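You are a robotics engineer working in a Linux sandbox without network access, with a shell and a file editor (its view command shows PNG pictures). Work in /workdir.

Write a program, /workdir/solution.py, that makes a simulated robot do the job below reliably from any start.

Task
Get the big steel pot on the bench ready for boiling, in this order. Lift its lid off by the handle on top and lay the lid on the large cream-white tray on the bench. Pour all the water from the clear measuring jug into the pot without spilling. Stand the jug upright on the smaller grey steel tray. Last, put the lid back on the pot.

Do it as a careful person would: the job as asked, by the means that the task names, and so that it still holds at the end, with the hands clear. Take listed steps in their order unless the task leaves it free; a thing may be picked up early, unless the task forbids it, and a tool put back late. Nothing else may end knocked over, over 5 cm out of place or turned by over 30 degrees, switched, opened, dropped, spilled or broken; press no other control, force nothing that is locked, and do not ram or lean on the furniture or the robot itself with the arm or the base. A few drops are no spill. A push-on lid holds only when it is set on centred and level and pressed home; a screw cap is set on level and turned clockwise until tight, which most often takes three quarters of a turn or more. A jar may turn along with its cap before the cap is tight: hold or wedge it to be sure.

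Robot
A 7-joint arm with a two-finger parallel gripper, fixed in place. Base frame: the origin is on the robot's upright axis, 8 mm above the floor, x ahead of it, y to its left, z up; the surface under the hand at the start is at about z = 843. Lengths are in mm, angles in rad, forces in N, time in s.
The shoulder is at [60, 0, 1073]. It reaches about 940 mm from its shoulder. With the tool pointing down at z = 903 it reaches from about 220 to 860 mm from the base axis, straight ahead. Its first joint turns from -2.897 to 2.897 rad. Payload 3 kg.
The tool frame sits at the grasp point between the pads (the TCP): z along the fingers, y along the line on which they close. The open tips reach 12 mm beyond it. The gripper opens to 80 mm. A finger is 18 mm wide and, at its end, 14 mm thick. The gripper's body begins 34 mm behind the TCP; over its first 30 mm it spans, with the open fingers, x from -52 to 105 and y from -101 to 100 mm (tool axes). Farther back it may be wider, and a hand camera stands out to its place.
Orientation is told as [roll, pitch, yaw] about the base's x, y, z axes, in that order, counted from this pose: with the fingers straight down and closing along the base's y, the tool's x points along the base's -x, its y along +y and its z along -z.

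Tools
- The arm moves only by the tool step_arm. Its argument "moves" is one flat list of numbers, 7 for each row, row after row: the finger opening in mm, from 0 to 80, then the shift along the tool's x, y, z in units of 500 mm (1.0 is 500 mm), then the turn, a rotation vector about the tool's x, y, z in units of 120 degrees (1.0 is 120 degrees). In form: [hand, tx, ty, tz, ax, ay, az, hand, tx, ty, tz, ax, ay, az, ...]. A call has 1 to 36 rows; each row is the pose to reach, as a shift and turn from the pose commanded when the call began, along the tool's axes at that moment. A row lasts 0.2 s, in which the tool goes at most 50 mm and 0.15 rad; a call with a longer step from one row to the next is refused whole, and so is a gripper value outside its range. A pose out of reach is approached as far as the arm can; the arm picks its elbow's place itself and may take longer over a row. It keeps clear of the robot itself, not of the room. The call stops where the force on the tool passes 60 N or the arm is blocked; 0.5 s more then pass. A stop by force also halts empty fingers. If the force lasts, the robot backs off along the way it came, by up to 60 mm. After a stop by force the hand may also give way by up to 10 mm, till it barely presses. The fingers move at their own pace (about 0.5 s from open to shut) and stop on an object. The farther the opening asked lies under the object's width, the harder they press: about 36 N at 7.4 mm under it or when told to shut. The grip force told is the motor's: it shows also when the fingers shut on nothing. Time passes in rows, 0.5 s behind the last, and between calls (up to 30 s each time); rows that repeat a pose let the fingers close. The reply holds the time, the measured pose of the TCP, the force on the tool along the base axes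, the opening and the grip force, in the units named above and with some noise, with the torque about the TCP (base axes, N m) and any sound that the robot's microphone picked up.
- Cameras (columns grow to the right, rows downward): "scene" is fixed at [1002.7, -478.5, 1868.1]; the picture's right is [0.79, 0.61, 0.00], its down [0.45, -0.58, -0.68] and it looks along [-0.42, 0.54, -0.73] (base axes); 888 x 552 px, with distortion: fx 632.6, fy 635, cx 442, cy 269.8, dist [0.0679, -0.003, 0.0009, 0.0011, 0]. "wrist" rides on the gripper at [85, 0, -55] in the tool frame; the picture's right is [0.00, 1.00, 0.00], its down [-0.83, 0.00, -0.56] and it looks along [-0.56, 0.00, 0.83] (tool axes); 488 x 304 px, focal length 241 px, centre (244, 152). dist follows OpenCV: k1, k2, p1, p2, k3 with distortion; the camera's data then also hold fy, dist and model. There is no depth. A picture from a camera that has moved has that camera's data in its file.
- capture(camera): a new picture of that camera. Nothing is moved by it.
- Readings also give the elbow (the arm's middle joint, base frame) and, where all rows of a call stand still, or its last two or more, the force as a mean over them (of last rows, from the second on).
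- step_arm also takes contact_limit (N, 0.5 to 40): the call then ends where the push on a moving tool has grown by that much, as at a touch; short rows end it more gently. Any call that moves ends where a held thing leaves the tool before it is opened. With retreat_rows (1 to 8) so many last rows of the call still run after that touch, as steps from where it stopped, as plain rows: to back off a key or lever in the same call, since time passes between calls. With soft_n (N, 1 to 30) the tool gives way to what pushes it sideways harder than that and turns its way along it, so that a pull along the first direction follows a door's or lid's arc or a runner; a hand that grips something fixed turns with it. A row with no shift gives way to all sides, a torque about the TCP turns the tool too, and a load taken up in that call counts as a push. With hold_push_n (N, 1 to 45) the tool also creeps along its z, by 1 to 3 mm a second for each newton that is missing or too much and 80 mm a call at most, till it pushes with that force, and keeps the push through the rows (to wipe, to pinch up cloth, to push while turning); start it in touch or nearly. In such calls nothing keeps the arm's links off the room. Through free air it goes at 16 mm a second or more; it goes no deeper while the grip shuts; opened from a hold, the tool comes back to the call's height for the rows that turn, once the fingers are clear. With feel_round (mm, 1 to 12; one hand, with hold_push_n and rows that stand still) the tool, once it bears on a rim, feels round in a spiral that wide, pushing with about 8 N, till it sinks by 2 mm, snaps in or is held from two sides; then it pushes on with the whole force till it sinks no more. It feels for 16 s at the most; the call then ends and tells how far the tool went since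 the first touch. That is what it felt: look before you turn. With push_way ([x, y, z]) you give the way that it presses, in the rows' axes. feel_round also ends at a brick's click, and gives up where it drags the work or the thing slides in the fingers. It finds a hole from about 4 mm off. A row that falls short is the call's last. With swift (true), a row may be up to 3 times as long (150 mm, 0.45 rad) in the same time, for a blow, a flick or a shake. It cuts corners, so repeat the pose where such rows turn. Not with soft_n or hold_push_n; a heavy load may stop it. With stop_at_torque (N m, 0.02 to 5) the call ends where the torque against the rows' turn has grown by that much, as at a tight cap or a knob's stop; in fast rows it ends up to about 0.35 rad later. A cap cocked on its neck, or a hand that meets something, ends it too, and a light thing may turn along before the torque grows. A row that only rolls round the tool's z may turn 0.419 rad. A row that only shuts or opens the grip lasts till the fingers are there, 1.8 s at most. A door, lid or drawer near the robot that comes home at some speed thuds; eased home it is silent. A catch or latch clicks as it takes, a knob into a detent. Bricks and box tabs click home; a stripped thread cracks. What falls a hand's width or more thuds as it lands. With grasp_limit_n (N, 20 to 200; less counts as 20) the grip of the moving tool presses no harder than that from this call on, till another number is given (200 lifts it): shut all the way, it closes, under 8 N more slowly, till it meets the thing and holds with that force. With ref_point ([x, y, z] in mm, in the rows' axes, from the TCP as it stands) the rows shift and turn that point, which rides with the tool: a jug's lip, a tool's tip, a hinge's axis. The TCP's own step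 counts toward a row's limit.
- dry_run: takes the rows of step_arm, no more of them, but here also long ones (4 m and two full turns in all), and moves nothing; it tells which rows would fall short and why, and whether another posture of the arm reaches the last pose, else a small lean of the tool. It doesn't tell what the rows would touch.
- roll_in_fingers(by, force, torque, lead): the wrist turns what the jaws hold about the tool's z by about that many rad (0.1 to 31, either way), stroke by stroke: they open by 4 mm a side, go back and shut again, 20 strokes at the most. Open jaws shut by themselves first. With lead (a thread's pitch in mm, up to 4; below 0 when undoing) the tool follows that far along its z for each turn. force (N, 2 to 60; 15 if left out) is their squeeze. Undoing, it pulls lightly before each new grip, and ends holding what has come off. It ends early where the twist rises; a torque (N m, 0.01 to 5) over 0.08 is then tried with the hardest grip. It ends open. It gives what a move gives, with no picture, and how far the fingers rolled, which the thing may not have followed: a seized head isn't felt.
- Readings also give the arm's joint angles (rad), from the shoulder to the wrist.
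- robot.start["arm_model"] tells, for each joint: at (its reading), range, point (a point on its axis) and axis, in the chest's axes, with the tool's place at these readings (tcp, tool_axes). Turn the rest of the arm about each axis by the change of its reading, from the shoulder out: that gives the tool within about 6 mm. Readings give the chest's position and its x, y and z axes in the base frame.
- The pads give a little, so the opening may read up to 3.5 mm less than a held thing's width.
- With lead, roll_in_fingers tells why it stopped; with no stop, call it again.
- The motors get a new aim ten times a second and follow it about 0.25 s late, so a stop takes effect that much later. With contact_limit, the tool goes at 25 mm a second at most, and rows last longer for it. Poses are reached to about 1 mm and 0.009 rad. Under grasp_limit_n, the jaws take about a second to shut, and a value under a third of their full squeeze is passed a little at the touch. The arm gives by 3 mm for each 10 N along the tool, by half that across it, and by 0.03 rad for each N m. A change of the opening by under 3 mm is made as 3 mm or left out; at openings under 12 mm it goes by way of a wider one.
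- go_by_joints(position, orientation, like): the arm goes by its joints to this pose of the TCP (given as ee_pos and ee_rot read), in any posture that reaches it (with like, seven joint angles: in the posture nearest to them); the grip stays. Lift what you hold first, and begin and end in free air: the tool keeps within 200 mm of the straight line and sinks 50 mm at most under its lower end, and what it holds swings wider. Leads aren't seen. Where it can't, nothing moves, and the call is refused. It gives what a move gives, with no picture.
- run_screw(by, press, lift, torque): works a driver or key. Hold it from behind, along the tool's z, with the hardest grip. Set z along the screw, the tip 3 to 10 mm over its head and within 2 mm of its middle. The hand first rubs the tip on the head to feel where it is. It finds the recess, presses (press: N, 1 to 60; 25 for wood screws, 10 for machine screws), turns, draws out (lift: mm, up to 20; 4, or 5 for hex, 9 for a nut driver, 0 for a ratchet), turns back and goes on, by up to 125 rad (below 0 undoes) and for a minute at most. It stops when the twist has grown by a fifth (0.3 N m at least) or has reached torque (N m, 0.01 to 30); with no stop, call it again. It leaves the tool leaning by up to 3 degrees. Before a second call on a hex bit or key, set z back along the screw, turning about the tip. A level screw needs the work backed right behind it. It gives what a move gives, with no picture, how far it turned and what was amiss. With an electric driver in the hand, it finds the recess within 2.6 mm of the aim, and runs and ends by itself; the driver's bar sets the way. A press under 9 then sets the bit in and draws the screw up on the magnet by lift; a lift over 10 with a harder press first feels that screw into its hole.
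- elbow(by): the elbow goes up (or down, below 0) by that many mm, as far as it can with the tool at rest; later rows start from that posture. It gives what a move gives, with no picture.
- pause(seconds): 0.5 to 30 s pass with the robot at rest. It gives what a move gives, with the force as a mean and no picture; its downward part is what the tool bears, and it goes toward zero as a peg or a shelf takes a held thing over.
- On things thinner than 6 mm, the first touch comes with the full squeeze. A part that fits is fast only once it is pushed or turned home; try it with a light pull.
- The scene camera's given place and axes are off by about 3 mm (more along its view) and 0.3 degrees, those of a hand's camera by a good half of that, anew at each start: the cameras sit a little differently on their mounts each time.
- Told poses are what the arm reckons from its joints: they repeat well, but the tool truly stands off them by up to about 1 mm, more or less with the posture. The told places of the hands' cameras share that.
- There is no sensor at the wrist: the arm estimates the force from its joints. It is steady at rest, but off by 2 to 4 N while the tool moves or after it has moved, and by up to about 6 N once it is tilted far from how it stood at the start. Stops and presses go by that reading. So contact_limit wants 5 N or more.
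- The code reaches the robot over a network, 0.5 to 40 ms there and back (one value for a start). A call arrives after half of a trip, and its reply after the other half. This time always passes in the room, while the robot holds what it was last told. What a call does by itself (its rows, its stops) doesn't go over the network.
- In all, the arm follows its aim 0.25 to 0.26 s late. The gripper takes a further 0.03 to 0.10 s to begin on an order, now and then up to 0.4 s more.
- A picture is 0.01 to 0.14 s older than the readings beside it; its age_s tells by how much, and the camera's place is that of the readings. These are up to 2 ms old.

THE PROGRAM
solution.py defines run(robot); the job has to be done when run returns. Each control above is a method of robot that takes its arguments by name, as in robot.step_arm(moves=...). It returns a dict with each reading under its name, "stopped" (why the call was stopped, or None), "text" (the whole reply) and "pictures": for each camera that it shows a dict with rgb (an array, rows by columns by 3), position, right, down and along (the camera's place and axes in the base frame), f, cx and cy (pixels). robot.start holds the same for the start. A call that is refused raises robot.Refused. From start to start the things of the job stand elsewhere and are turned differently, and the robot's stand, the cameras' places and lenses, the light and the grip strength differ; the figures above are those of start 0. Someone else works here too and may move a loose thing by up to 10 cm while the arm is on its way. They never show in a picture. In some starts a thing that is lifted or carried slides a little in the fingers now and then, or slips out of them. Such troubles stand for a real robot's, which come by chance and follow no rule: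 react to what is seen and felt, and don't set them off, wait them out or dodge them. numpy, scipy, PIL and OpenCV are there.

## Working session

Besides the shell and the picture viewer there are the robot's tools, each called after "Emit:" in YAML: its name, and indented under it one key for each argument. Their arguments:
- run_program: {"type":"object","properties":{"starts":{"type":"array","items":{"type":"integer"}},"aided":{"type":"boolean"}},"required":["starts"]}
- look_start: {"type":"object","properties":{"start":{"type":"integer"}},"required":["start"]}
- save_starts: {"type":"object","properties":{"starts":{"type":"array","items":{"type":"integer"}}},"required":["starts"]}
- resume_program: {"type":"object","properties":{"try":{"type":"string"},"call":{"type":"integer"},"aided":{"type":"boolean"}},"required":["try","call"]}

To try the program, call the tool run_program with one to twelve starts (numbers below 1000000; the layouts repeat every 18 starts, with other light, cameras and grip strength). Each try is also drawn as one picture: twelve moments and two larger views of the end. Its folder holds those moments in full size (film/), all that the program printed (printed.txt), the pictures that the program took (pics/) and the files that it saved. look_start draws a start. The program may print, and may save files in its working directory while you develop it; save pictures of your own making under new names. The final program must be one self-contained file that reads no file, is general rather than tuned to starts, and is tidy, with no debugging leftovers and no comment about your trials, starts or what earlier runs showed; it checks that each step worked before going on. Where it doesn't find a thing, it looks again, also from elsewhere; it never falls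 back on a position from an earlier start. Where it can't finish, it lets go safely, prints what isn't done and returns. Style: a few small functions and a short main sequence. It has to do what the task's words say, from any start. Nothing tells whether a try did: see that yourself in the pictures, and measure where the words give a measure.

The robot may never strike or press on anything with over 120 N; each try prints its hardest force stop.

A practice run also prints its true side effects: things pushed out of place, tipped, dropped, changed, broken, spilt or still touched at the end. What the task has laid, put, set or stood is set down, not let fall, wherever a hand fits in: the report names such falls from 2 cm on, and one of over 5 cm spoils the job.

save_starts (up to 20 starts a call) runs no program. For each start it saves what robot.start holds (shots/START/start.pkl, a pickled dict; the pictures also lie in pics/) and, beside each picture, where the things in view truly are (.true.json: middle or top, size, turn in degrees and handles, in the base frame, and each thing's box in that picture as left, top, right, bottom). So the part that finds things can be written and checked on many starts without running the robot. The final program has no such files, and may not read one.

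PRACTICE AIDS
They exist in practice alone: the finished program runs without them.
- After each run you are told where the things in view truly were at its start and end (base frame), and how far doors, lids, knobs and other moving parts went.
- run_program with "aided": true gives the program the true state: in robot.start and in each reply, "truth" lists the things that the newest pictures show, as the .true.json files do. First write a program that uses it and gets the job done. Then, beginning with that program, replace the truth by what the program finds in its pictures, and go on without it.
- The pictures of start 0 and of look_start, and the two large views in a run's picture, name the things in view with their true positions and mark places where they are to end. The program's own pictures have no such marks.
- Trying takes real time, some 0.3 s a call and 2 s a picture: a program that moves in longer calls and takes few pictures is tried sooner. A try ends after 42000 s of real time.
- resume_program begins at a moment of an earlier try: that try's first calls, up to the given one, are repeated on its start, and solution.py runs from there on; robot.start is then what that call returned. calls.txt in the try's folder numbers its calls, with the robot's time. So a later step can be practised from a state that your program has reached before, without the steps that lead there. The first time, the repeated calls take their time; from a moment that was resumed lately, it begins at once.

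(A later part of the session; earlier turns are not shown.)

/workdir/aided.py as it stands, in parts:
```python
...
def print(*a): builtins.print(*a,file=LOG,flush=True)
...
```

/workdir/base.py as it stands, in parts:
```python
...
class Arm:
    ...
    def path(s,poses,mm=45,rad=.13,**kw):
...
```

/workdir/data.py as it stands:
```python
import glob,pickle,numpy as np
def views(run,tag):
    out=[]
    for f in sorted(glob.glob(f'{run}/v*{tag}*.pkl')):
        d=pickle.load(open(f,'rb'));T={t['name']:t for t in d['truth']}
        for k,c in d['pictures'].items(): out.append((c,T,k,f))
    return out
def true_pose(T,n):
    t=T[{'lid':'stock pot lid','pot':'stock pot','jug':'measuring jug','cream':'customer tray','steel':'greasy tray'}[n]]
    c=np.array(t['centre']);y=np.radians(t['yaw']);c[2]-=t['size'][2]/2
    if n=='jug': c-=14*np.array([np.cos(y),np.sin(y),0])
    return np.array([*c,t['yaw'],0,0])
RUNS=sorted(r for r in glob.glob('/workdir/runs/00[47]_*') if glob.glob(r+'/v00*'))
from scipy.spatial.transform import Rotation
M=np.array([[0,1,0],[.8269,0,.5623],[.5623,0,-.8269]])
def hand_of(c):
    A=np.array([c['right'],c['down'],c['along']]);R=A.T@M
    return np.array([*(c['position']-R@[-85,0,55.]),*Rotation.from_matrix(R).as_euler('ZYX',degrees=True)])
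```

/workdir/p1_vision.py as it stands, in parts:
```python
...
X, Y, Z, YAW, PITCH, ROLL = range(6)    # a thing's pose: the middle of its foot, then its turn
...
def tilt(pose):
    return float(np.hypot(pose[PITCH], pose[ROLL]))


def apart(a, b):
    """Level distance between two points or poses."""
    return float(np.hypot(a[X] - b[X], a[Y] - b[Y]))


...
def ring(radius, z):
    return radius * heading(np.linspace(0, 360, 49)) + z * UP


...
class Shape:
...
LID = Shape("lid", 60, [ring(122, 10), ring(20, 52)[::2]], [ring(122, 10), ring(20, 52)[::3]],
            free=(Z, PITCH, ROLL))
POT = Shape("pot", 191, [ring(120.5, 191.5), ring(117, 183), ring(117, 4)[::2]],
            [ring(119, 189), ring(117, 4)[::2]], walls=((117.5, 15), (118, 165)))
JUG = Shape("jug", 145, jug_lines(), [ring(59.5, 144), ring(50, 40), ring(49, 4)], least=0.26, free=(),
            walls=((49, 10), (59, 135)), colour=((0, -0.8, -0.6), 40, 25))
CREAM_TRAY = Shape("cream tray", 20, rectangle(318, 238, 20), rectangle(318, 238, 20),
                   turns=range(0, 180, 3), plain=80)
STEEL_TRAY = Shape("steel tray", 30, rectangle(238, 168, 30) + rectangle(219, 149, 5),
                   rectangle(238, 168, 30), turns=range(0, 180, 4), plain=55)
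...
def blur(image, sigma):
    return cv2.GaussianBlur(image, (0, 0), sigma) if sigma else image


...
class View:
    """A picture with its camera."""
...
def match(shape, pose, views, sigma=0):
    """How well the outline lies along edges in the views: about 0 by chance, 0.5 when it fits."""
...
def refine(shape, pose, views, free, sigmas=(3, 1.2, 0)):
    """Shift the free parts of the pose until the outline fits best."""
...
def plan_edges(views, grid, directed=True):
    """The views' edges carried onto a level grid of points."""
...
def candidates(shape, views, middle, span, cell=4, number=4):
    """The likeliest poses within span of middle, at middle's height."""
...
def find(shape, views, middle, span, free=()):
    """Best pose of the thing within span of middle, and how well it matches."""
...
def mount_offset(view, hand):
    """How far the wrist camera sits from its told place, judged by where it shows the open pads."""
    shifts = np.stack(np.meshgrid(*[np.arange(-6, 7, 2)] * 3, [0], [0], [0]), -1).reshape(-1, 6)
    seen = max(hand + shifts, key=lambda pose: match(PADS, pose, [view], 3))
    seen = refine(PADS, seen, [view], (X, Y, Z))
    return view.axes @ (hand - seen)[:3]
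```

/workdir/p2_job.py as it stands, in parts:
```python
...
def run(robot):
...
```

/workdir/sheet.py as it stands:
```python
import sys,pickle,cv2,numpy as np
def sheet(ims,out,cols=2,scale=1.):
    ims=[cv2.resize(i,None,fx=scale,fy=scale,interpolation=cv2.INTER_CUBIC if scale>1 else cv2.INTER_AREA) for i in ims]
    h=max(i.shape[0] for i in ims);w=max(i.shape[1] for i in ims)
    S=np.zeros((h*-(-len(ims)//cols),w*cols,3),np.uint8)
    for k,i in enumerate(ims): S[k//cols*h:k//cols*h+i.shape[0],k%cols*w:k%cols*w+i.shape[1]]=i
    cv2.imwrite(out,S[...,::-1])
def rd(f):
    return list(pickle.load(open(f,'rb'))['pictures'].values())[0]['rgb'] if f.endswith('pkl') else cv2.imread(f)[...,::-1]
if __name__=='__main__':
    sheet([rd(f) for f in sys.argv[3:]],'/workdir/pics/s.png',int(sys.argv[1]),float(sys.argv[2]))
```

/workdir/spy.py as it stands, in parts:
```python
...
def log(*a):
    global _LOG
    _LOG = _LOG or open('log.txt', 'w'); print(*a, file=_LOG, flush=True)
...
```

Emit:
run_program:
  starts: [100,101,102,104,106,107,110,113,114]

```text
start 100: the program ran to its end; ended at 722 s after 363 calls; force stops 0; side effects: none; picture: runs/010_start100/film.png
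truly, at the start (base frame, mm): stock pot lid middle [567.0, 419.0, 1068.0], turned -50.0 degrees; customer tray middle [271.0, 497.0, 856.0], turned -125.0 degrees; measuring jug middle [449.0, 113.0, 919.0], turned -116.0 degrees; stock pot middle [603.0, 376.0, 942.0], turned 40.0 degrees; greasy tray middle [735.0, -161.0, 861.0], turned 160.0 degrees
truly, at the end (base frame, mm): stock pot lid middle [272.0, 497.0, 889.0], turned 27.0 degrees; customer tray middle [271.0, 497.0, 856.0], turned -125.0 degrees; measuring jug middle [724.0, -156.0, 923.0], turned 167.0 degrees; stock pot middle [603.0, 376.0, 942.0], turned 40.0 degrees; greasy tray middle [735.0, -161.0, 861.0], turned 160.0 degrees
truly, parts that move: packing bench drawer one slides from 0 (shut) to 288 (open) mm: 0 at the start, 0 to 0 on the way, 0 at the end; film wrapper power switch turns from 0 (shut) to 90 (open) degrees: 0 at the start, 0 to 0 on the way, 0 at the end; packing bench drawer two slides from 0 (shut) to 288 (open) mm: 0 at the start, 0 to 0 on the way, 0 at the end; utensil steriliser door turns from 0 (shut) to 105 (open) degrees: 0 at the start, 0 to 0 on the way, 0 at the end
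Setback: the jug was not found
Setback: the jug was not found
Setback: the jug was not found
Setback: the jug was not found
Setback: the jug was not found
Not done: stand the jug on the steel tray; put the lid back on the pot
time 722.4 calls 363 pics 166

start 101: the program ran to its end; ended at 104 s after 56 calls; force stops 0; side effects: none; picture: runs/010_start101/film.png
truly, at the start (base frame, mm): stock pot lid middle [576.0, 415.0, 1072.0], turned -49.0 degrees; customer tray middle [230.0, 479.0, 861.0], turned 56.0 degrees; measuring jug middle [412.0, 143.0, 923.0], turned 130.0 degrees; stock pot middle [654.0, 395.0, 947.0], turned -153.0 degrees; greasy tray middle [797.0, -53.0, 866.0], turned -149.0 degrees
truly, at the end (base frame, mm): stock pot lid middle [576.0, 415.0, 1072.0], turned -49.0 degrees; customer tray middle [230.0, 479.0, 861.0], turned 56.0 degrees; measuring jug middle [412.0, 143.0, 923.0], turned 130.0 degrees; stock pot middle [654.0, 395.0, 947.0], turned -153.0 degrees; greasy tray middle [797.0, -53.0, 866.0], turned -149.0 degrees
Setback: it found no way there; nothing moved
Setback: it found no way there; nothing moved
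Setback: it found no way there; nothing moved
Setback: it found no way there; nothing moved
Setback: it found no way there; nothing moved
Not done: find the things; lay the lid on the cream tray; pour the water into the pot; stand the jug on the steel tray; put the lid back on the pot
time 104.3 calls 50 pics 15

start 102: the program ran to its end; ended at 245 s after 105 calls; force stops 0; side effects: none; picture: runs/010_start102/film.png
truly, at the start (base frame, mm): stock pot lid middle [581.0, 413.0, 1080.0], turned -43.0 degrees; customer tray middle [233.0, 419.0, 868.0], turned -42.0 degrees; measuring jug middle [515.0, 82.0, 931.0], turned 63.0 degrees; stock pot middle [666.0, 397.0, 954.0], turned -37.0 degrees; greasy tray middle [758.0, -127.0, 873.0], turned -119.0 degrees
truly, at the end (base frame, mm): stock pot lid middle [666.0, 397.0, 1073.0], turned -49.0 degrees; customer tray middle [232.0, 419.0, 868.0], turned -42.0 degrees; measuring jug middle [747.0, -122.0, 935.0], turned 155.0 degrees; stock pot middle [666.0, 397.0, 954.0], turned -37.0 degrees; greasy tray middle [759.0, -127.0, 873.0], turned -119.0 degrees
truly, parts that move: film wrapper power switch turns from 0 (shut) to 90 (open) degrees: 0 at the start, 0 to 0 on the way, 0 at the end; packing bench drawer one slides from 0 (shut) to 288 (open) mm: 0 at the start, 0 to 0 on the way, 0 at the end; packing bench drawer two slides from 0 (shut) to 288 (open) mm: 0 at the start, 0 to 0 on the way, 0 at the end; utensil steriliser door turns from 0 (shut) to 105 (open) degrees: 0 at the start, 0 to 0 on the way, 0 at the end
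Done.
time 245.1 calls 105 pics 38

start 104: the program ran to its end; ended at 248 s after 108 calls; force stops 0; side effects: none; picture: runs/010_start104/film.png
truly, at the start (base frame, mm): stock pot lid middle [534.0, 454.0, 1070.0], turned -40.0 degrees; customer tray middle [243.0, 517.0, 858.0], turned 50.0 degrees; measuring jug middle [587.0, 72.0, 921.0], turned 43.0 degrees; stock pot middle [507.0, 362.0, 944.0], turned -46.0 degrees; greasy tray middle [781.0, -42.0, 863.0], turned -49.0 degrees
truly, at the end (base frame, mm): stock pot lid middle [507.0, 363.0, 1063.0], turned -45.0 degrees; customer tray middle [243.0, 517.0, 858.0], turned 50.0 degrees; measuring jug middle [773.0, -37.0, 925.0], turned 162.0 degrees; stock pot middle [507.0, 362.0, 944.0], turned -46.0 degrees; greasy tray middle [781.0, -42.0, 863.0], turned -49.0 degrees
truly, parts that move: packing bench drawer one slides from 0 (shut) to 288 (open) mm: 0 at the start, 0 to 0 on the way, 0 at the end; film wrapper power switch turns from 0 (shut) to 90 (open) degrees: 0 at the start, 0 to 0 on the way, 0 at the end; packing bench drawer two slides from 0 (shut) to 288 (open) mm: 0 at the start, 0 to 0 on the way, 0 at the end; utensil steriliser door turns from 0 (shut) to 105 (open) degrees: 0 at the start, 0 to 0 on the way, 0 at the end
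Done.
time 248.2 calls 108 pics 38

start 106: the program ran to its end; ended at 499 s after 235 calls; force stops 0; side effects: none; picture: runs/010_start106/film.png
truly, at the start (base frame, mm): stock pot lid middle [529.0, 353.0, 1062.0], turned -45.0 degrees; customer tray middle [215.0, 427.0, 851.0], turned 138.0 degrees; measuring jug middle [498.0, -23.0, 913.0], turned -117.0 degrees; stock pot middle [622.0, 366.0, 936.0], turned -124.0 degrees; greasy tray middle [731.0, -143.0, 856.0], turned -142.0 degrees
truly, at the end (base frame, mm): stock pot lid middle [215.0, 426.0, 887.0], turned 38.0 degrees; customer tray middle [215.0, 427.0, 851.0], turned 138.0 degrees; measuring jug middle [125.0, 503.0, 933.0], turned -86.0 degrees; stock pot middle [622.0, 366.0, 936.0], turned -124.0 degrees; greasy tray middle [731.0, -143.0, 856.0], turned -142.0 degrees; film wrapper power switch middle [-53.0, 522.0, 897.0], turned to 0.0 degrees (shut 0.0, open 90.0)
truly, parts that move: film wrapper power switch turns from 0 (shut) to 90 (open) degrees: 0 at the start, 0 to 0 on the way, 0 at the end; packing bench drawer one slides from 0 (shut) to 288 (open) mm: 0 at the start, 0 to 0 on the way, 0 at the end; packing bench drawer two slides from 0 (shut) to 288 (open) mm: 0 at the start, 0 to 0 on the way, 0 at the end; wrapping film bar slides from 0 (shut) to 270 (open) mm: 0 at the start, 0 to 0 on the way, 0 at the end
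Setback: the jug was not found
Setback: the jug was not found
Setback: the hand fell short of its aim
Setback: the hand fell short of its aim
Setback: the hand fell short of its aim
Not done: stand the jug on the steel tray; put the lid back on the pot
time 498.9 calls 235 pics 98

start 107: the program ran to its end; ended at 268 s after 118 calls; force stops 0; side effects: none; picture: runs/010_start107/film.png
truly, at the start (base frame, mm): stock pot lid middle [546.0, 465.0, 1068.0], turned -45.0 degrees; customer tray middle [192.0, 513.0, 857.0], turned -166.0 degrees; measuring jug middle [505.0, 91.0, 919.0], turned 135.0 degrees; stock pot middle [584.0, 427.0, 943.0], turned 45.0 degrees; greasy tray middle [769.0, -83.0, 862.0], turned 72.0 degrees
truly, at the end (base frame, mm): stock pot lid middle [584.0, 428.0, 1061.0], turned -45.0 degrees; customer tray middle [192.0, 514.0, 857.0], turned -166.0 degrees; measuring jug middle [757.0, -81.0, 923.0], turned 173.0 degrees; stock pot middle [584.0, 427.0, 943.0], turned 45.0 degrees; greasy tray middle [769.0, -83.0, 862.0], turned 72.0 degrees
truly, parts that move: packing bench drawer one slides from 0 (shut) to 288 (open) mm: 0 at the start, 0 to 0 on the way, 0 at the end; film wrapper power switch turns from 0 (shut) to 90 (open) degrees: 0 at the start, 0 to 0 on the way, 0 at the end; packing bench drawer two slides from 0 (shut) to 288 (open) mm: 0 at the start, 0 to 0 on the way, 0 at the end; utensil steriliser door turns from 0 (shut) to 105 (open) degrees: 0 at the start, 0 to 0 on the way, 0 at the end
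Setback: stopped in row 20: the held thing left the tool; the commanded pose is now the measured one
Done.
time 268.2 calls 118 pics 41

start 110: the program ran to its end; ended at 243 s after 106 calls; force stops 0; side effects: none; picture: runs/010_start110/film.png
truly, at the start (base frame, mm): stock pot lid middle [544.0, 397.0, 1065.0], turned -44.0 degrees; customer tray middle [160.0, 412.0, 853.0], turned 149.0 degrees; measuring jug middle [512.0, 51.0, 916.0], turned 43.0 degrees; stock pot middle [599.0, 360.0, 939.0], turned 49.0 degrees; greasy tray middle [759.0, -142.0, 858.0], turned -121.0 degrees
truly, at the end (base frame, mm): stock pot lid middle [598.0, 360.0, 1058.0], turned -49.0 degrees; customer tray middle [160.0, 412.0, 853.0], turned 149.0 degrees; measuring jug middle [751.0, -135.0, 920.0], turned 154.0 degrees; stock pot middle [599.0, 360.0, 939.0], turned 49.0 degrees; greasy tray middle [760.0, -142.0, 858.0], turned -121.0 degrees
truly, parts that move: film wrapper power switch turns from 0 (shut) to 90 (open) degrees: 0 at the start, 0 to 0 on the way, 0 at the end; packing bench drawer one slides from 0 (shut) to 288 (open) mm: 0 at the start, 0 to 0 on the way, 0 at the end; utensil steriliser door turns from 0 (shut) to 105 (open) degrees: 0 at the start, 0 to 0 on the way, 0 at the end; packing bench drawer two slides from 0 (shut) to 288 (open) mm: 0 at the start, 0 to 0 on the way, 0 at the end
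Done.
time 242.8 calls 106 pics 38

start 113: the program ran to its end; ended at 240 s after 107 calls; force stops 0; side effects: none; picture: runs/010_start113/film.png
truly, at the start (base frame, mm): stock pot lid middle [570.0, 321.0, 1076.0], turned -49.0 degrees; customer tray middle [236.0, 429.0, 865.0], turned 41.0 degrees; measuring jug middle [344.0, 109.0, 927.0], turned 118.0 degrees; stock pot middle [558.0, 228.0, 951.0], turned 119.0 degrees; greasy tray middle [784.0, -136.0, 870.0], turned -63.0 degrees; label roll middle [803.0, 416.0, 1484.0], turned -54.0 degrees; label roll middle [865.0, 344.0, 1484.0], turned -51.0 degrees; empty food tray middle [646.0, 598.0, 1468.0], turned -49.0 degrees
truly, at the end (base frame, mm): stock pot lid middle [557.0, 228.0, 1069.0], turned -57.0 degrees; customer tray middle [236.0, 429.0, 865.0], turned 41.0 degrees; measuring jug middle [773.0, -133.0, 931.0], turned 170.0 degrees; stock pot middle [558.0, 227.0, 951.0], turned 119.0 degrees; greasy tray middle [784.0, -136.0, 870.0], turned -63.0 degrees
truly, parts that move: film wrapper power switch turns from 0 (shut) to 90 (open) degrees: 0 at the start, 0 to 0 on the way, 0 at the end; packing bench drawer two slides from 0 (shut) to 288 (open) mm: 0 at the start, 0 to 0 on the way, 0 at the end; packing bench drawer one slides from 0 (shut) to 288 (open) mm: 0 at the start, 0 to 0 on the way, 0 at the end; utensil steriliser door turns from 0 (shut) to 105 (open) degrees: 0 at the start, 0 to 0 on the way, 0 at the end
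Done.
time 239.8 calls 107 pics 38

start 114: the program ran to its end; ended at 247 s after 104 calls; force stops 0; side effects: none; picture: runs/010_start114/film.png
truly, at the start (base frame, mm): stock pot lid middle [470.0, 423.0, 1077.0], turned -39.0 degrees; customer tray middle [99.0, 444.0, 869.0], turned 51.0 degrees; measuring jug middle [330.0, 168.0, 932.0], turned 43.0 degrees; stock pot middle [473.0, 416.0, 955.0], turned 130.0 degrees; greasy tray middle [652.0, -60.0, 874.0], turned 110.0 degrees; empty food tray middle [496.0, 710.0, 1472.0], turned -39.0 degrees
truly, at the end (base frame, mm): stock pot lid middle [472.0, 416.0, 1074.0], turned -40.0 degrees; customer tray middle [99.0, 443.0, 869.0], turned 51.0 degrees; measuring jug middle [644.0, -55.0, 936.0], turned 159.0 degrees; stock pot middle [473.0, 416.0, 955.0], turned 130.0 degrees; greasy tray middle [652.0, -60.0, 874.0], turned 110.0 degrees
truly, parts that move: film wrapper power switch turns from 0 (shut) to 90 (open) degrees: 0 at the start, 0 to 0 on the way, 0 at the end; packing bench drawer two slides from 0 (shut) to 288 (open) mm: 0 at the start, 0 to 0 on the way, 0 at the end; packing bench drawer one slides from 0 (shut) to 288 (open) mm: 0 at the start, 0 to 0 on the way, 0 at the end
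Done.
time 246.5 calls 104 pics 36
```

```bash
cd /workdir; ls -ld --time-style=full-iso runs/* | awk '{print $6,substr($7,1,8),$9}'; ls -l --time-style=full-iso runs/010_start102 runs/010_start102/pics | awk '{print $6,substr($7,1,8),$9}' | head -20; head -12 runs/010_start102/calls.txt | cut -c1-150; cat runs/010_start102/printed.txt; uptime; ls -l --time-style=full-iso *.py start0 | awk '{print $6,substr($7,1,8),$9}'
```

```text
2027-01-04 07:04:12 runs/002_start0
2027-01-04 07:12:16 runs/003_start0
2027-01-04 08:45:11 runs/004_start1
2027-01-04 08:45:38 runs/004_start2
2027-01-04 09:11:58 runs/005_start0
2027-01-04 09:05:40 runs/005_start2
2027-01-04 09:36:48 runs/006_start0
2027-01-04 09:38:20 runs/006_start17
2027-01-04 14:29:11 runs/007_start1
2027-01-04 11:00:58 runs/007_start11
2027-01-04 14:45:29 runs/007_start13
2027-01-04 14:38:02 runs/007_start15
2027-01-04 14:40:32 runs/007_start17
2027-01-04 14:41:15 runs/007_start3
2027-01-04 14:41:35 runs/007_start4
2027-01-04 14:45:58 runs/007_start5
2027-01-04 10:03:48 runs/007_start6
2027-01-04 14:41:00 runs/007_start7
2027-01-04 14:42:59 runs/007_start8
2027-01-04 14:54:52 runs/007_start9
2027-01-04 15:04:05 runs/008_start11
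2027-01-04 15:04:12 runs/008_start4
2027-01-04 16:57:18 runs/009_start0
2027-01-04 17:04:18 runs/009_start9
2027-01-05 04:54:00 runs/010_start100
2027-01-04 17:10:53 runs/010_start101
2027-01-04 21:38:54 runs/010_start102
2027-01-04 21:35:15 runs/010_start104
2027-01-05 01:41:44 runs/010_start106
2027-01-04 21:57:35 runs/010_start107
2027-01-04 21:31:03 runs/010_start110
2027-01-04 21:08:06 runs/010_start113
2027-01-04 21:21:13 runs/010_start114
  
  
1970-01-01 00:00:00 calls.txt
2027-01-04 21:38:54 film
1970-01-01 00:00:00 film.png
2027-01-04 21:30:35 log.txt
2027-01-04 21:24:40 pics
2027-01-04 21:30:35 printed.txt
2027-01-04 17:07:28 solution.py
  
  
  
1970-01-01 00:00:00 000_scene.json
1970-01-01 00:00:00 000_scene.png
1970-01-01 00:00:00 000_wrist.json
1970-01-01 00:00:00 000_wrist.png
1970-01-01 00:00:00 002_wrist.json
1970-01-01 00:00:00 002_wrist.png
1970-01-01 00:00:00 005_wrist.json
1970-01-01 00:00:00 005_wrist.png
1 3.1 s step_arm
2 3.1 s capture
3 5.8 s step_arm
4 5.8 s capture
5 8.4 s step_arm
6 8.4 s capture
7 12.2 s step_arm
8 12.2 s capture
9 12.2 s capture
10 26.0 s step_arm
11 26.0 s capture
12 30.2 s step_arm
Done.
time 245.1 calls 105 pics 38
 05:09:21 up 22:17,  0 users,  load average: 0.00, 0.00, 0.00
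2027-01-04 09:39:08 aided.py
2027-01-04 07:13:34 base.py
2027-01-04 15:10:36 data.py
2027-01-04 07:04:32 dev.py
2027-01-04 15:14:43 p1_vision.py
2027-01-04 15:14:43 p2_job.py
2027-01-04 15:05:19 rz.py
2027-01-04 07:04:21 sheet.py
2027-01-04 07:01:08 show.py
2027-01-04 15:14:43 solution.py
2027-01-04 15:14:43 spy.py
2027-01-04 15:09:16 t_close.py
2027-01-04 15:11:28 t_close2.py
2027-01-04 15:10:01 t_fing.py
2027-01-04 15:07:25 t_global.py
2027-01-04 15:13:59 t_lay.py
  
  
  
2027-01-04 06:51:55 pics
```

```bash
cd /workdir && for s in 100 106; do echo == $s; grep -E "FIND jug" runs/010_start$s/log.txt | cut -c1-120 | head -12; done; echo == 101; head -12 runs/010_start101/log.txt | cut -c1-170; echo; for s in 102 104 107 110 113 114; do grep -E "FIND jug 2" runs/010_start$s/log.txt | tail -1| cut -c1-120; done; grep -B3 -A6 "left the tool" runs/010_start107/log.txt | cut -c1-200
```

```text
== 100
FIND jug 5 views [456.1 128.  843.8 244.5   0.    0. ] 0.41 c10 pic5
FIND jug 2 views [455.1 126.5 846.5 243.3   0.    0. ] 0.56 c51 pic21
FIND jug 1 views [455.2 125.7 846.5 244.6   0.    0. ] 0.59 c53 pic22
FIND jug 2 views [ 867.  -218.9  850.5  119.8    0.     0. ] 0.17 c78 pic28
FIND jug 5 views [ 32.6 717.  818.8 170.1   0.    0. ] 0.17 c87 pic33
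FIND jug 2 views [ 42.7 735.5 818.8 357.3   0.    0. ] 0.11 c91 pic35
FIND jug 5 views [231.6 433.2 812.1 207.2   0.    0. ] 0.17 c103 pic40
FIND jug 2 views [249.2 427.7 812.1 263.7   0.    0. ] 0.23 c107 pic42
FIND jug 5 views [246.  424.2 846.4 341.3   0.    0. ] 0.15 c116 pic47
FIND jug 2 views [238.3 433.1 846.4 267.    0.    0. ] 0.21 c120 pic49
FIND jug 5 views [210.2 475.8 721.3 246.8   0.    0. ] 0.19 c130 pic54
FIND jug 2 views [253.  437.9 721.3 217.4   0.    0. ] 0.24 c135 pic56
== 106
FIND jug 5 views [504.8  -9.5 836.6 243.3   0.    0. ] 0.54 c10 pic5
FIND jug 2 views [504.1  -7.8 840.4 241.8   0.    0. ] 0.49 c55 pic23
FIND jug 1 views [503.3 -11.9 840.4 243.5   0.    0. ] 0.51 c57 pic24
FIND jug 2 views [ 61.9 367.4 844.4 341.7   0.    0. ] 0.16 c82 pic30
FIND jug 5 views [217.9 358.3 826.7 269.3   0.    0. ] 0.16 c91 pic35
FIND jug 2 views [250.6 364.5 826.7 220.    0.    0. ] 0.19 c95 pic37
FIND jug 5 views [-29.5 867.6 789.9 272.1   0.    0. ] 0.22 c106 pic42
FIND jug 2 views [-126.5  849.8  789.9  310.9    0.     0. ] 0.07 c110 pic44
FIND jug 5 views [-18.1 845.5 846.9 178.7   0.    0. ] 0.17 c121 pic49
FIND jug 2 views [ 77.9 880.5 846.9 283.7   0.    0. ] 0.07 c125 pic51
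FIND jug 5 views [220.9 360.1 825.3 272.2   0.    0. ] 0.15 c136 pic56
FIND jug 2 views [267.  382.8 825.3 228.4   0.    0. ] 0.15 c141 pic58
== 101
 c1 step t1.6 [451.0, -81.8, 1300.4] [ -0.1  14.9 -11.8] F [0.4, 0.6, 1.3] gap 80.0 q [-0.1 -0.3 -0.1  1.7 -0.   1.9  0. ]  
 c3 step t4.3 [418.2, 178.4, 1300.5] [ 0.  15.  26.3] F [0.2, -0.8, 0.2] gap 80.0 q [ 0.2 -0.3  0.2  1.7  0.   1.9 -0.1]  
 c5 step t7.0 [233.3, 359.4, 1300.5] [ 0.1 15.  64.4] F [1.4, -0.8, 0.1] gap 80.0 q [ 0.5 -0.3  0.5  1.7  0.1  1.9 -0.1]  
 c6 go_b t8.8 [233.5, 359.3, 1300.9] [ 0.1 15.1 64.4] F [-0.2, 0.4, 0.3] gap 80.0 q [ 1.1 -0.3  0.   1.7  0.   1.9 -0. ]  
 c8 step t13.2 [-18.6, 392.2, 1299.2] [  0.1  15.1 101.2] F [-0.7, -0.8, -0.4] gap 80.0 q [ 2.7 -0.4 -0.7  1.7 -0.2  2.   0.3]  
 c9 step t14.1 [-18.3, 392.2, 1299.2] [  0.1  15.1 101.2] F [-0.7, -0.8, -0.4] gap 80.0 q [ 2.7 -0.4 -0.7  1.7 -0.2  2.   0.3]  
 c10 step t20.6 [453.2, -80.2, 1300.0] [  0.3  15.  -11.7] F [0.7, 0.5, -0.2] gap 80.0 q [ 1.4 -0.8 -0.9  1.7 -0.5  2.1  0.7]  
 c11 go_b t23.9 [453.4, -80.2, 1299.7] [  0.1  15.  -11.7] F [0.0, 0.3, 0.4] gap 80.0 q [-0.2 -0.3 -0.   1.7  0.   1.9  0. ]  
 c13 step t26.6 [418.1, 177.4, 1301.0] [ 0.  14.9 26.3] F [0.5, -0.4, 0.2] gap 80.0 q [ 0.1 -0.3  0.3  1.7  0.1  1.9 -0.1]  
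 c15 step t29.2 [233.4, 360.5, 1300.7] [ 0.2 14.8 64.4] F [0.1, 0.1, -0.2] gap 80.0 q [ 0.4 -0.3  0.6  1.7  0.1  2.  -0.2]  
 c16 go_b t31.2 [233.1, 360.4, 1301.0] [ 0.2 14.8 64.3] F [-0.8, -0.8, 0.4] gap 80.0 q [ 1.1 -0.3  0.   1.7  0.   1.9 -0. ]  
 c18 step t35.6 [-18.3, 391.7, 1300.2] [ -0.1  14.7 101.2] F [0.5, -0.5, -0.1] gap 80.0 q [ 2.7 -0.4 -0.7  1.7 -0.2  2.   0.3]  

FIND jug 2 views [ 760.5 -128.6  862.   157.     0.     0. ] 0.48 c80 pic30
FIND jug 2 views [786.2 -41.1 852.7 163.2   0.    0. ] 0.50 c82 pic30
FIND jug 2 views [771.5 -81.  851.4 175.6   0.    0. ] 0.48 c77 pic28
FIND jug 2 views [ 763.5 -139.9  849.1  155.1    0.     0. ] 0.50 c81 pic30
FIND jug 2 views [ 785.9 -135.6  858.9  173.3    0.     0. ] 0.38 c82 pic30
FIND jug 2 views [659.6 -60.2 863.4 159.    0.    0. ] 0.49 c79 pic28
RET has_moved ['lid', 'wrist', 12] False
 c89 step t204.7 [191.1, 513.4, 914.0] [  0.  -24.9 125.5] F [1.8, -2.8, -0.6] gap 79.7 q [ 0.7  0.2  0.6  2.4  0.7  0.4 -1.5]  
 c90 step t205.9 [191.2, 513.5, 914.1] [  0.  -24.9 126. ] F [1.8, -2.8, -1.0] gap 40.3 q [ 0.7  0.2  0.6  2.4  0.7  0.4 -1.5]  
 c91 step t210.2 [191.0, 514.4, 1040.3] [  0.  -24.8 126. ] F [0.5, -2.7, -1.7] gap 0.0 q [ 0.6 -0.1  0.6  2.3  0.6  0.7 -1.4] stopped in row 20: the held thing left the tool; the commanded pose is th
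 c92 step t211.5 [191.1, 514.4, 1040.2] [  0.  -24.8 126. ] F [0.4, -2.7, -1.7] gap 80.0 q [ 0.6 -0.1  0.6  2.3  0.6  0.7 -1.4]  
 c93 step t212.7 [191.7, 513.8, 1147.4] [  0.  -24.8 125.9] F [1.2, -2.7, -1.5] gap 80.0 q [ 0.6 -0.3  0.6  2.2  0.6  1.  -1.3]  
 c94 step t217.4 [369.6, 253.5, 1298.1] [ 0.3 14.8 39.6] F [0.3, -3.5, -1.2] gap 80.0 q [ 0.1 -0.3  0.4  1.7  0.1  1.9 -0.1]  
 c95 step t220.1 [563.6, 295.4, 1132.0] [ -0.1 -10.6  81.2] F [-0.2, -3.6, -1.7] gap 80.0 q [ 0.2  0.   0.3  1.9  0.2  1.1 -1. ]  
 c97 step t224.4 [452.1, 434.0, 1132.1] [  0.  -10.8  -3. ] F [-0.3, -1.9, 0.4] gap 80.0 q [ 0.3  0.   0.5  1.9 -0.2  1.1  1. ]  
FIND pot 2 views [583.4 427.6 847.7   0.    0.    0. ] 0.68 c98 pic35
```

```bash
cd /workdir && grep -E "FIND (steel|cream)" runs/010_start106/log.txt | cut -c1-120 | head -8; for s in 100 102 104 107 110 113 114; do grep -E "FIND (steel|cream|lid|jug).* 5 views" runs/010_start$s/log.txt | head -5 | awk '{printf "%s %s; ", $2, $(NF-2)}'; grep -E "FIND steel tray 2" runs/010_start$s/log.txt | awk '{print "close",$(NF-2)}'; done; ls runs/010_start100/pics/*.png | sed -n 29,30p; ls runs/010_start106/pics/*.png | sed -n 3,9p; cat runs/010_start100/pics/000_wrist.json | head -c 600; python3 sheet.py 2 1 $(ls runs/010_start100/pics/*.png | sed -n 29,30p) $(ls runs/010_start106/pics/*.png | sed -n '3,4p;8,9p')
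```

```text
FIND cream tray 5 views [216.1 427.  837.8 137.6   0.    0. ] 0.89 c10 pic5
FIND steel tray 5 views [158.6 479.7 827.3  47.4   0.    0. ] 0.45 c10 pic5
FIND steel tray 2 views [158.9 479.1 828.7  48.    0.    0. ] 0.62 c14 pic7
FIND cream tray 2 views [215.3 426.8 840.7 137.7   0.    0. ] 1.12 c18 pic9
FIND cream tray 1 views [222.1 424.  840.7 137.3   0.    0. ] 1.21 c29 pic13
FIND cream tray 2 views [215.3 426.9 841.5 137.6   0.    0. ] 0.94 c42 pic17
FIND steel tray 1 views [139.5 497.8 828.7  47.6   0.    0. ] 0.39 c74 pic28
lid 0.40; lid 0.19; jug 0.41; cream 0.75; steel 0.54; close 0.85
lid 0.50; lid 0.27; jug 0.47; cream 1.00; steel 0.74; close 0.77
lid 0.62; lid 0.24; jug 0.44; cream 0.76; steel 0.66; close 0.79
lid 0.56; lid 0.28; jug 0.62; cream 1.00; steel 0.60; close 0.79
lid 0.66; lid 0.25; jug 0.46; cream 0.78; steel 0.64; close 0.75
lid 0.51; lid 0.22; jug 0.48; cream 0.79; steel 0.74; close 0.72
lid 0.30; lid 0.26; jug 0.46; cream 0.78; steel 0.61; close 0.97
runs/010_start100/pics/097_wrist.png
runs/010_start100/pics/100_wrist.png
runs/010_start106/pics/002_wrist.png
runs/010_start106/pics/005_wrist.png
runs/010_start106/pics/007_wrist.png
runs/010_start106/pics/011_wrist.png
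runs/010_start106/pics/012_scene.png
runs/010_start106/pics/015_wrist.png
runs/010_start106/pics/017_wrist.png
{"position": [419.8, 144.3, 1434.6], "right": [-0.0029, 1.0, -0.0001], "down": [0.8276, 0.0024, 0.5613], "along": [0.5613, 0.0016, -0.8276], "f": 240.6, "cx": 244.0, "cy": 152.0, "age_s": 0.033}
```

View /workdir/pics/s.png

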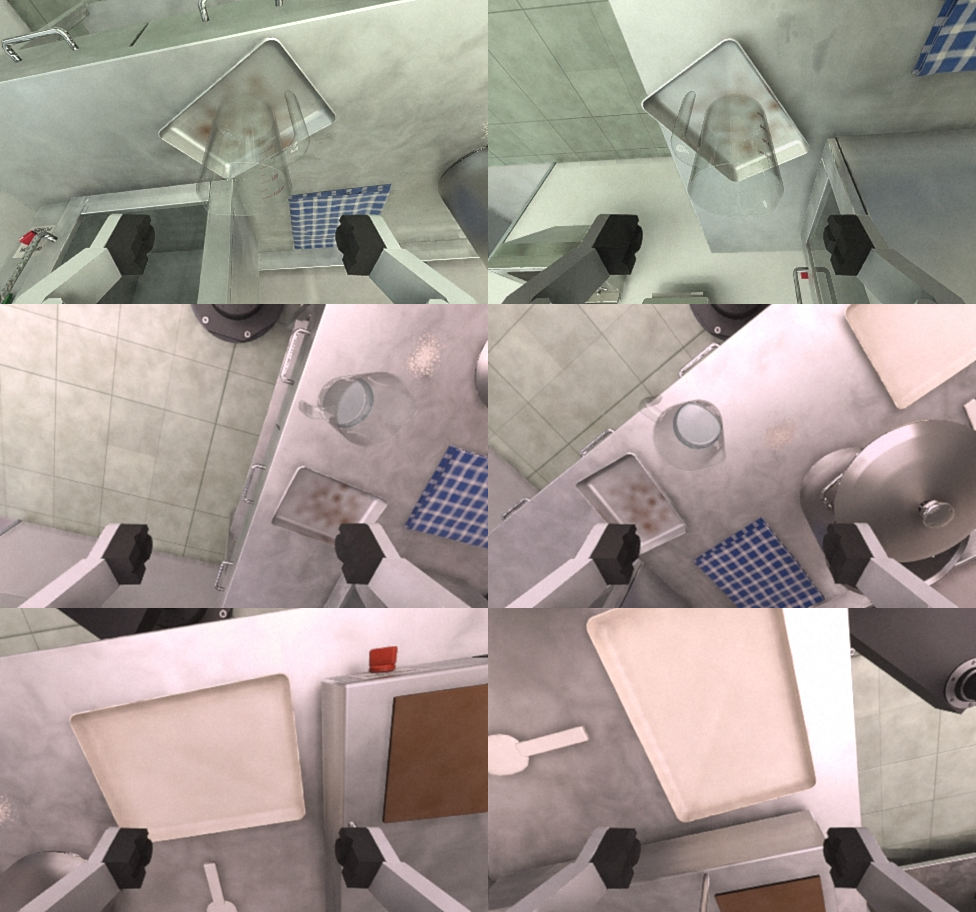

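Emit:
save_starts:
  starts: [100,101,102,104,106,107,110,113,114]

```text
shots/100: start.pkl, pics/000_scene.true.json, pics/000_wrist.true.json
shots/101: start.pkl, pics/000_scene.true.json, pics/000_wrist.true.json
shots/102: start.pkl, pics/000_scene.true.json, pics/000_wrist.true.json
shots/104: start.pkl, pics/000_scene.true.json, pics/000_wrist.true.json
shots/106: start.pkl, pics/000_scene.true.json, pics/000_wrist.true.json
shots/107: start.pkl, pics/000_scene.true.json, pics/000_wrist.true.json
shots/110: start.pkl, pics/000_scene.true.json, pics/000_wrist.true.json
shots/113: start.pkl, pics/000_scene.true.json, pics/000_wrist.true.json
shots/114: start.pkl, pics/000_scene.true.json, pics/000_wrist.true.json
```

```bash
cd /workdir && cat > data2.py <<'E'
import os
os.environ['OMP_NUM_THREADS']=os.environ['OPENBLAS_NUM_THREADS']='1'
import glob,json,re,cv2,time,sys,numpy as np
cv2.setNumThreads(1)
from data import true_pose,hand_of,views as old_views,RUNS as OLD
from p1_vision import *
np.set_printoptions(precision=1,suppress=True,linewidth=200)
SH=dict(lid=LID,pot=POT,jug=JUG,cream=CREAM_TRAY,steel=STEEL_TRAY)
def pic(f):
    d=json.load(open(f[:-4]+'.json'));d['rgb']=cv2.imread(f)[...,::-1];d['cam']='scene' if 'scene' in f else 'wrist';return d
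def files(run): return sorted(glob.glob(run+'/pics/*.png'))[2:]
def truth(run):
    if os.path.exists(run+'/truth.json'): return json.load(open(run+'/truth.json'))['first']
    T={}
    for f in glob.glob(f"/workdir/shots/{run.split('start')[-1]}/pics/*.true.json"):
        j=json.load(open(f));T.update({t['name']:t for t in (j['things'] if isinstance(j,dict) else j)})
    return T
def offset(run): return np.median([mount_offset(View(p),hand_of(p)) for p in map(pic,files(run)[:4])],0)
def load(fs,off): return [View(p,off if p['cam']=='wrist' else np.zeros(3)) for p in map(pic,fs)]
NEW=sorted(r for r in glob.glob('/workdir/runs/*') if int(r.split('/')[-1][:3])>=9 and any('scene' in f for f in files(r)))
def par(f,xs):
    from multiprocessing import Pool
    for o in Pool(2).imap(f,xs): print(o,flush=True)
E
cat > t_g2.py <<'E'
from data2 import *
def one(run):
    T=truth(run);vs=load(files(run)[:5],offset(run));o=run[-8:];t=time.time()
    for n in('lid','jug','cream','steel'):
        sh=SH[n];tp=true_pose(T,n);ps=candidates(sh,vs,np.array([450,150,850+191*(n=='lid')]),720,number=10)
        rank=[i for i,p in enumerate(ps) if apart(p,tp)<15]
        fr=(X,Y,Z) if n in('lid','jug') else (X,Y,Z,YAW)
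        st=match(sh,refine(sh,tp,vs,fr),vs);other=max(match(sh,refine(sh,p,vs,fr),vs) for p in ps[:5] if apart(p,tp)>40)
        o+=f" |{n} rank {rank} {st:.2f}/{other:.2f}"
        if n=='lid': o+=f" tilt-free {match(sh,refine(sh,tp,vs,(X,Y,Z,PITCH,ROLL)),vs):.2f}"
    return o
par(one,NEW)
E
time python3 t_g2.py
```

```text
9_start0 |lid rank [0] 0.57/0.17 tilt-free 0.58 |jug rank [0] 0.56/0.18 |cream rank [0] 0.88/0.47 |steel rank [1] 0.78/0.29
9_start9 |lid rank [0] 0.56/0.23 tilt-free 0.56 |jug rank [0] 0.51/0.11 |cream rank [0] 0.94/0.46 |steel rank [3] 0.58/0.46
start100 |lid rank [0] 0.40/0.18 tilt-free 0.41 |jug rank [0] 0.40/0.26 |cream rank [0] 0.76/0.42 |steel rank [0] 0.53/0.46
start102 |lid rank [0] 0.50/0.21 tilt-free 0.52 |jug rank [0] 0.46/0.07 |cream rank [0] 1.01/1.00 |steel rank [2] 0.74/0.48
start104 |lid rank [0] 0.59/0.28 tilt-free 0.59 |jug rank [0] 0.44/0.14 |cream rank [0] 0.76/0.48 |steel rank [0] 0.65/0.44
start106 |lid rank [0] 0.52/0.20 tilt-free 0.56 |jug rank [0] 0.54/0.12 |cream rank [0] 0.89/0.46 |steel rank [] 0.64/0.45
start107 |lid rank [0] 0.55/0.17 tilt-free 0.55 |jug rank [0] 0.62/0.09 |cream rank [0] 1.01/0.56 |steel rank [0] 0.60/0.49
start110 |lid rank [0] 0.66/0.19 tilt-free 0.66 |jug rank [0] 0.45/0.24 |cream rank [0] 0.78/0.46 |steel rank [0] 0.63/0.34
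start113 |lid rank [0] 0.51/0.28 tilt-free 0.53 |jug rank [0] 0.49/0.09 |cream rank [0] 0.81/0.52 |steel rank [0] 0.74/0.42
start114 |lid rank [0] 0.31/0.19 tilt-free 0.40 |jug rank [0] 0.47/0.13 |cream rank [0] 0.78/0.41 |steel rank [4] 0.61/0.41
real	0m29.261s
user	0m50.856s
sys	0m4.061s
```

```bash
cd /workdir && cat > t_g3.py <<'E'
from data2 import *
import p1_vision as V,copy
def one(run):
    if run in OLD:
        W=old_views(run,'start')+old_views(run,'survey');T={}
        for v in W:T.update(v[1])
        vs=[View(v[0]) for v in W]
    else: T=truth(run);vs=load(files(run)[:5],offset(run))
    o=run[-8:];tp=true_pose(T,'steel');cp=true_pose(T,'cream')
    st=np.arange(-200,201)*4;grid=np.stack(np.meshgrid(st,st,[0],indexing='ij'),-1)[:,:,0]+[450,150,850]
    cl=blur(plan_edges(vs,grid,False),55/8);at=lambda p:cl[int((p[0]-450)/4)+200,int((p[1]-150)/4)+200]
    o+=f' clutter steel {at(tp):.2f} cream {at(cp):.2f} max {cl.max():.2f}'
    for name,coarse in(('rim',STEEL_TRAY.coarse),('both',STEEL_TRAY.lines)):
        sh=copy.copy(STEEL_TRAY);sh.plain=0;sh.coarse=coarse
        ps=candidates(sh,vs,np.array([450,150,850]),720,number=12);ps=[p for p in ps if apart(p,cp)>180]
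        rank=[i for i,p in enumerate(ps) if apart(p,tp)<15];fr=(X,Y,Z,YAW)
        s=match(sh,refine(sh,tp,vs,fr),vs);other=max([(match(sh,refine(sh,p,vs,fr),vs),at(p)) for p in ps[:6] if apart(p,tp)>100]+[(0,0)])
        o+=f' |{name} {rank} {s:.2f}/{other[0]:.2f} (clutter {other[1]:.2f})'
    return o
par(one,NEW+OLD)
E
time python3 t_g3.py
```

```text
9_start0 clutter steel 0.28 cream 0.07 max 0.37 |rim [0] 0.78/0.29 (clutter 0.18) |both [0] 0.78/0.29 (clutter 0.15)
9_start9 clutter steel 0.26 cream 0.07 max 0.37 |rim [1] 0.58/0.36 (clutter 0.18) |both [0] 0.58/0.32 (clutter 0.11)
start100 clutter steel 0.26 cream 0.06 max 0.32 |rim [0] 0.53/0.27 (clutter 0.07) |both [0] 0.53/0.27 (clutter 0.07)
start102 clutter steel 0.28 cream 0.06 max 0.37 |rim [0] 0.74/0.44 (clutter 0.11) |both [0] 0.74/0.36 (clutter 0.10)
start104 clutter steel 0.22 cream 0.11 max 0.34 |rim [0] 0.65/0.37 (clutter 0.12) |both [0] 0.65/0.40 (clutter 0.12)
start106 clutter steel 0.29 cream 0.08 max 0.35 |rim [2] 0.64/0.31 (clutter 0.17) |both [0] 0.64/0.31 (clutter 0.30)
start107 clutter steel 0.27 cream 0.05 max 0.36 |rim [0] 0.60/0.38 (clutter 0.16) |both [0] 0.60/0.37 (clutter 0.16)
start110 clutter steel 0.23 cream 0.07 max 0.36 |rim [0] 0.63/0.34 (clutter 0.23) |both [0] 0.63/0.30 (clutter 0.26)
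start113 clutter steel 0.26 cream 0.07 max 0.34 |rim [0] 0.74/0.27 (clutter 0.20) |both [0] 0.74/0.31 (clutter 0.08)
start114 clutter steel 0.25 cream 0.06 max 0.34 |rim [0] 0.61/0.26 (clutter 0.10) |both [0] 0.61/0.42 (clutter 0.10)
4_start1 clutter steel 0.30 cream 0.05 max 0.38 |rim [0] 0.78/0.34 (clutter 0.24) |both [0] 0.78/0.28 (clutter 0.22)
4_start2 clutter steel 0.30 cream 0.06 max 0.37 |rim [0] 0.74/0.29 (clutter 0.11) |both [0] 0.74/0.31 (clutter 0.20)
7_start1 clutter steel 0.30 cream 0.05 max 0.38 |rim [0] 0.77/0.34 (clutter 0.24) |both [0] 0.77/0.28 (clutter 0.22)
_start11 clutter steel 0.30 cream 0.06 max 0.35 |rim [0] 0.70/0.34 (clutter 0.08) |both [0] 0.70/0.34 (clutter 0.13)
_start13 clutter steel 0.28 cream 0.05 max 0.36 |rim [0] 0.72/0.30 (clutter 0.19) |both [0] 0.72/0.30 (clutter 0.19)
_start15 clutter steel 0.28 cream 0.08 max 0.37 |rim [0] 0.75/0.38 (clutter 0.09) |both [0] 0.75/0.38 (clutter 0.09)
_start17 clutter steel 0.29 cream 0.08 max 0.38 |rim [0] 0.81/0.36 (clutter 0.11) |both [0] 0.81/0.00 (clutter 0.00)
7_start3 clutter steel 0.29 cream 0.05 max 0.37 |rim [0] 0.69/0.32 (clutter 0.14) |both [0] 0.69/0.00 (clutter 0.00)
7_start4 clutter steel 0.30 cream 0.07 max 0.35 |rim [0] 0.83/0.41 (clutter 0.11) |both [0] 0.83/0.41 (clutter 0.11)
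7_start5 clutter steel 0.26 cream 0.07 max 0.35 |rim [0] 0.62/0.39 (clutter 0.07) |both [0] 0.62/0.32 (clutter 0.20)
7_start6 clutter steel 0.29 cream 0.07 max 0.34 |rim [1] 0.67/0.30 (clutter 0.16) |both [0] 0.67/0.30 (clutter 0.15)
7_start7 clutter steel 0.29 cream 0.05 max 0.35 |rim [1] 0.58/0.30 (clutter 0.11) |both [1] 0.58/0.29 (clutter 0.14)
7_start8 clutter steel 0.29 cream 0.05 max 0.37 |rim [0] 0.60/0.36 (clutter 0.21) |both [0] 0.60/0.36 (clutter 0.21)
7_start9 clutter steel 0.29 cream 0.06 max 0.37 |rim [] 0.69/0.36 (clutter 0.15) |both [0, 1] 0.69/0.00 (clutter 0.00)
real	0m50.984s
user	1m25.958s
sys	0m10.760s
```

```bash
cd /workdir && cat > t_end.py <<'E'
from data2 import *
KN=Shape('k',0,[ring(20,52)[::2]],[]);KN2=Shape('k',0,[ring(20,54)[::2],ring(16,60)[::2]],[])
BODY=Shape('b',0,[ring(117,4)],[],walls=((117.5,15),(118,165)))
def finds(run):
    for l in open(run+'/log.txt'):
        m=re.match(r'FIND (.*) (\d) views \[(.*)\] (\S+) c\d+ pic(\d+)',l)
        if m: yield m[1],int(m[2]),np.array(m[3].split(),float),float(m[4]),int(m[5])
def one(run):
    o=run[-8:]
    if run in OLD:
        off=np.median([mount_offset(View(v[0]),hand_of(v[0])) for v in old_views(run,'survey')],0);W=old_views(run,'_end')
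        if len(W)<2 or 'stock pot lid' not in W[-1][1]: return o
        end=[View(v[0],off) for v in W];T=W[-1][1];pot=true_pose(T,'pot');op=[View(v[0],off) for v in old_views(run,'_pot')[-2:]];first=[View(v[0],off) for v in old_views(run,'_lid')[:2]];lid0=true_pose(old_views(run,'_lid')[0][1],'lid')
        tray=[View(v[0],off) for v in old_views(run,'_lid')[-2:]];lid1=true_pose(old_views(run,'_lid')[-1][1],'lid')
        o+=f" TRUE {(true_pose(T,'lid')-pot)[:3]} t{T['stock pot lid']['tilt']}"
    else:
        F=list(finds(run));fs=files(run);off=offset(run);get=lambda f:load(fs[f[4]-f[1]:f[4]],off)
        if F[-1][0]!='lid': return o
        end=get(F[-1]);P=[f for f in F if f[:2]==('pot',2)][-1];pot=P[2];op=get(P);L=[f for f in F if f[:2]==('lid',2)];first=get(L[0]);lid0=L[0][2];tray=get(L[1]);lid1=L[1][2]
    pot=refine(POT,pot,op,(X,Y,Z))
    l,s=find(LID,end,pot+[0,0,184,0,0,0],140,LID.free);b=refine(BODY,pot+[3,-3,0,0,0,0],end,(X,Y));p2=refine(POT,pot+[3,-3,0,0,0,0],end,(X,Y))
    o+=f" lid {apart(l,pot):.1f} z{l[2]-pot[2]:.1f} t{tilt(l):.1f} | body {apart(b,pot):.1f} {match(BODY,b,end):.2f} pot {apart(p2,pot):.1f} {match(POT,p2,end):.2f}"
    f,fs_=find(LID,op,pot+[0,0,191,0,0,0],140,LID.free);lid0=refine(LID,lid0,first,(X,Y,*LID.free));lid1=refine(LID,lid1,tray,(X,Y,*LID.free))
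    o+=f" | open {fs_:.2f}"
    for K in(KN,KN2): o+=f" knob {match(K,lid0,first):.2f} {match(K,lid1,tray):.2f} {match(K,l,end):.2f} /{match(K,f,op):.2f}"
    return o
if __name__=='__main__': par(one,NEW+OLD)
E
time python3 t_end.py
```

```text
9_start0 lid 0.7 z185.3 t0.3 | body 1.3 0.46 pot 0.5 0.37 | open 0.35 knob 0.53 0.37 0.55 /0.30 knob 0.47 0.29 0.29 /0.11
9_start9 lid 1.6 z183.8 t0.2 | body 0.8 0.47 pot 2.8 0.31 | open 0.30 knob 0.46 0.36 0.50 /0.21 knob 0.39 0.29 0.28 /0.10
start100
start102 lid 0.9 z183.7 t0.2 | body 0.9 0.46 pot 1.3 0.42 | open 0.53 knob 0.55 0.32 0.47 /0.21 knob 0.26 0.22 0.29 /0.15
start104 lid 0.3 z183.4 t0.9 | body 0.4 0.47 pot 1.6 0.31 | open 0.46 knob 0.63 0.46 0.48 /0.03 knob 0.30 0.24 0.19 /-0.03
start106
start107 lid 1.0 z184.9 t0.3 | body 0.7 0.50 pot 0.6 0.41 | open 0.35 knob 0.58 0.41 0.57 /0.23 knob 0.28 0.28 0.32 /0.14
start110 lid 1.0 z184.3 t0.5 | body 0.6 0.47 pot 2.2 0.33 | open 0.51 knob 0.61 0.50 0.56 /0.24 knob 0.39 0.33 0.34 /0.16
start113 lid 2.5 z183.1 t1.1 | body 4.6 0.31 pot 4.9 0.29 | open 0.47 knob 0.55 0.31 0.42 /0.10 knob 0.30 0.20 0.24 /0.04
start114 lid 0.5 z184.4 t0.3 | body 0.3 0.46 pot 1.7 0.31 | open 0.32 knob 0.63 0.50 0.50 /0.12 knob 0.38 0.38 0.37 /0.09
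4_start1
4_start2
7_start1 TRUE [  0.    1.  183.5] t0 lid 0.8 z183.3 t0.4 | body 0.5 0.51 pot 1.7 0.39 | open 0.54 knob 0.51 0.46 0.58 /0.05 knob 0.29 0.38 0.35 /0.05
_start11 TRUE [  0.    0.  183.5] t0 lid 0.4 z183.4 t0.4 | body 1.1 0.51 pot 0.5 0.37 | open 0.58 knob 0.68 0.34 0.62 /0.05 knob 0.34 0.20 0.31 /0.07
_start13 TRUE [  0.    0.  183.5] t0 lid 1.0 z183.8 t0.3 | body 1.2 0.50 pot 0.7 0.36 | open 0.53 knob 0.59 0.42 0.58 /0.06 knob 0.34 0.22 0.27 /0.05
_start15 TRUE [  3.    4.  187.5] t2 lid 6.8 z187.1 t2.6 | body 0.3 0.40 pot 0.4 0.34 | open 0.52 knob 0.59 0.32 0.50 /0.06 knob 0.36 0.15 0.29 /0.00
_start17 TRUE [  0.    1.  183.5] t0 lid 1.5 z184.0 t0.2 | body 0.4 0.53 pot 0.4 0.37 | open 0.58 knob 0.66 0.32 0.64 /0.09 knob 0.32 0.19 0.29 /0.06
7_start3 TRUE [  0.   -1.  184.5] t0 lid 0.5 z183.6 t0.6 | body 0.5 0.46 pot 1.0 0.38 | open 0.55 knob 0.58 0.40 0.64 /0.09 knob 0.27 0.26 0.32 /0.02
7_start4 TRUE [  1.    1.  184.5] t0 lid 0.7 z184.0 t0.5 | body 0.3 0.55 pot 1.2 0.39 | open 0.54 knob 0.68 0.48 0.62 /0.08 knob 0.30 0.24 0.31 /0.05
7_start5 TRUE [  2.   -9.  186.5] t3 lid 9.8 z187.8 t2.8 | body 1.1 0.41 pot 0.4 0.33 | open 0.54 knob 0.64 0.44 0.57 /0.11 knob 0.38 0.39 0.30 /0.01
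7_start6
7_start7 TRUE [  0.    0.  184.5] t0 lid 0.8 z184.5 t0.3 | body 0.7 0.54 pot 2.1 0.33 | open 0.55 knob 0.59 0.35 0.62 /0.06 knob 0.32 0.18 0.31 /0.00
7_start8 TRUE [  2.    1.  183.5] t0 lid 2.1 z183.9 t0.6 | body 1.5 0.54 pot 1.8 0.38 | open 0.54 knob 0.57 0.43 0.56 /0.15 knob 0.30 0.26 0.30 /0.02
7_start9 TRUE [-353.   135.    12.5] t0 lid 0.8 z176.1 t4.2 | body 0.4 0.57 pot 0.3 0.78 | open 0.52 knob 0.55 0.48 -0.02 /0.07 knob 0.33 0.37 0.05 /0.02
real	0m12.428s
user	0m21.258s
sys	0m0.666s
```

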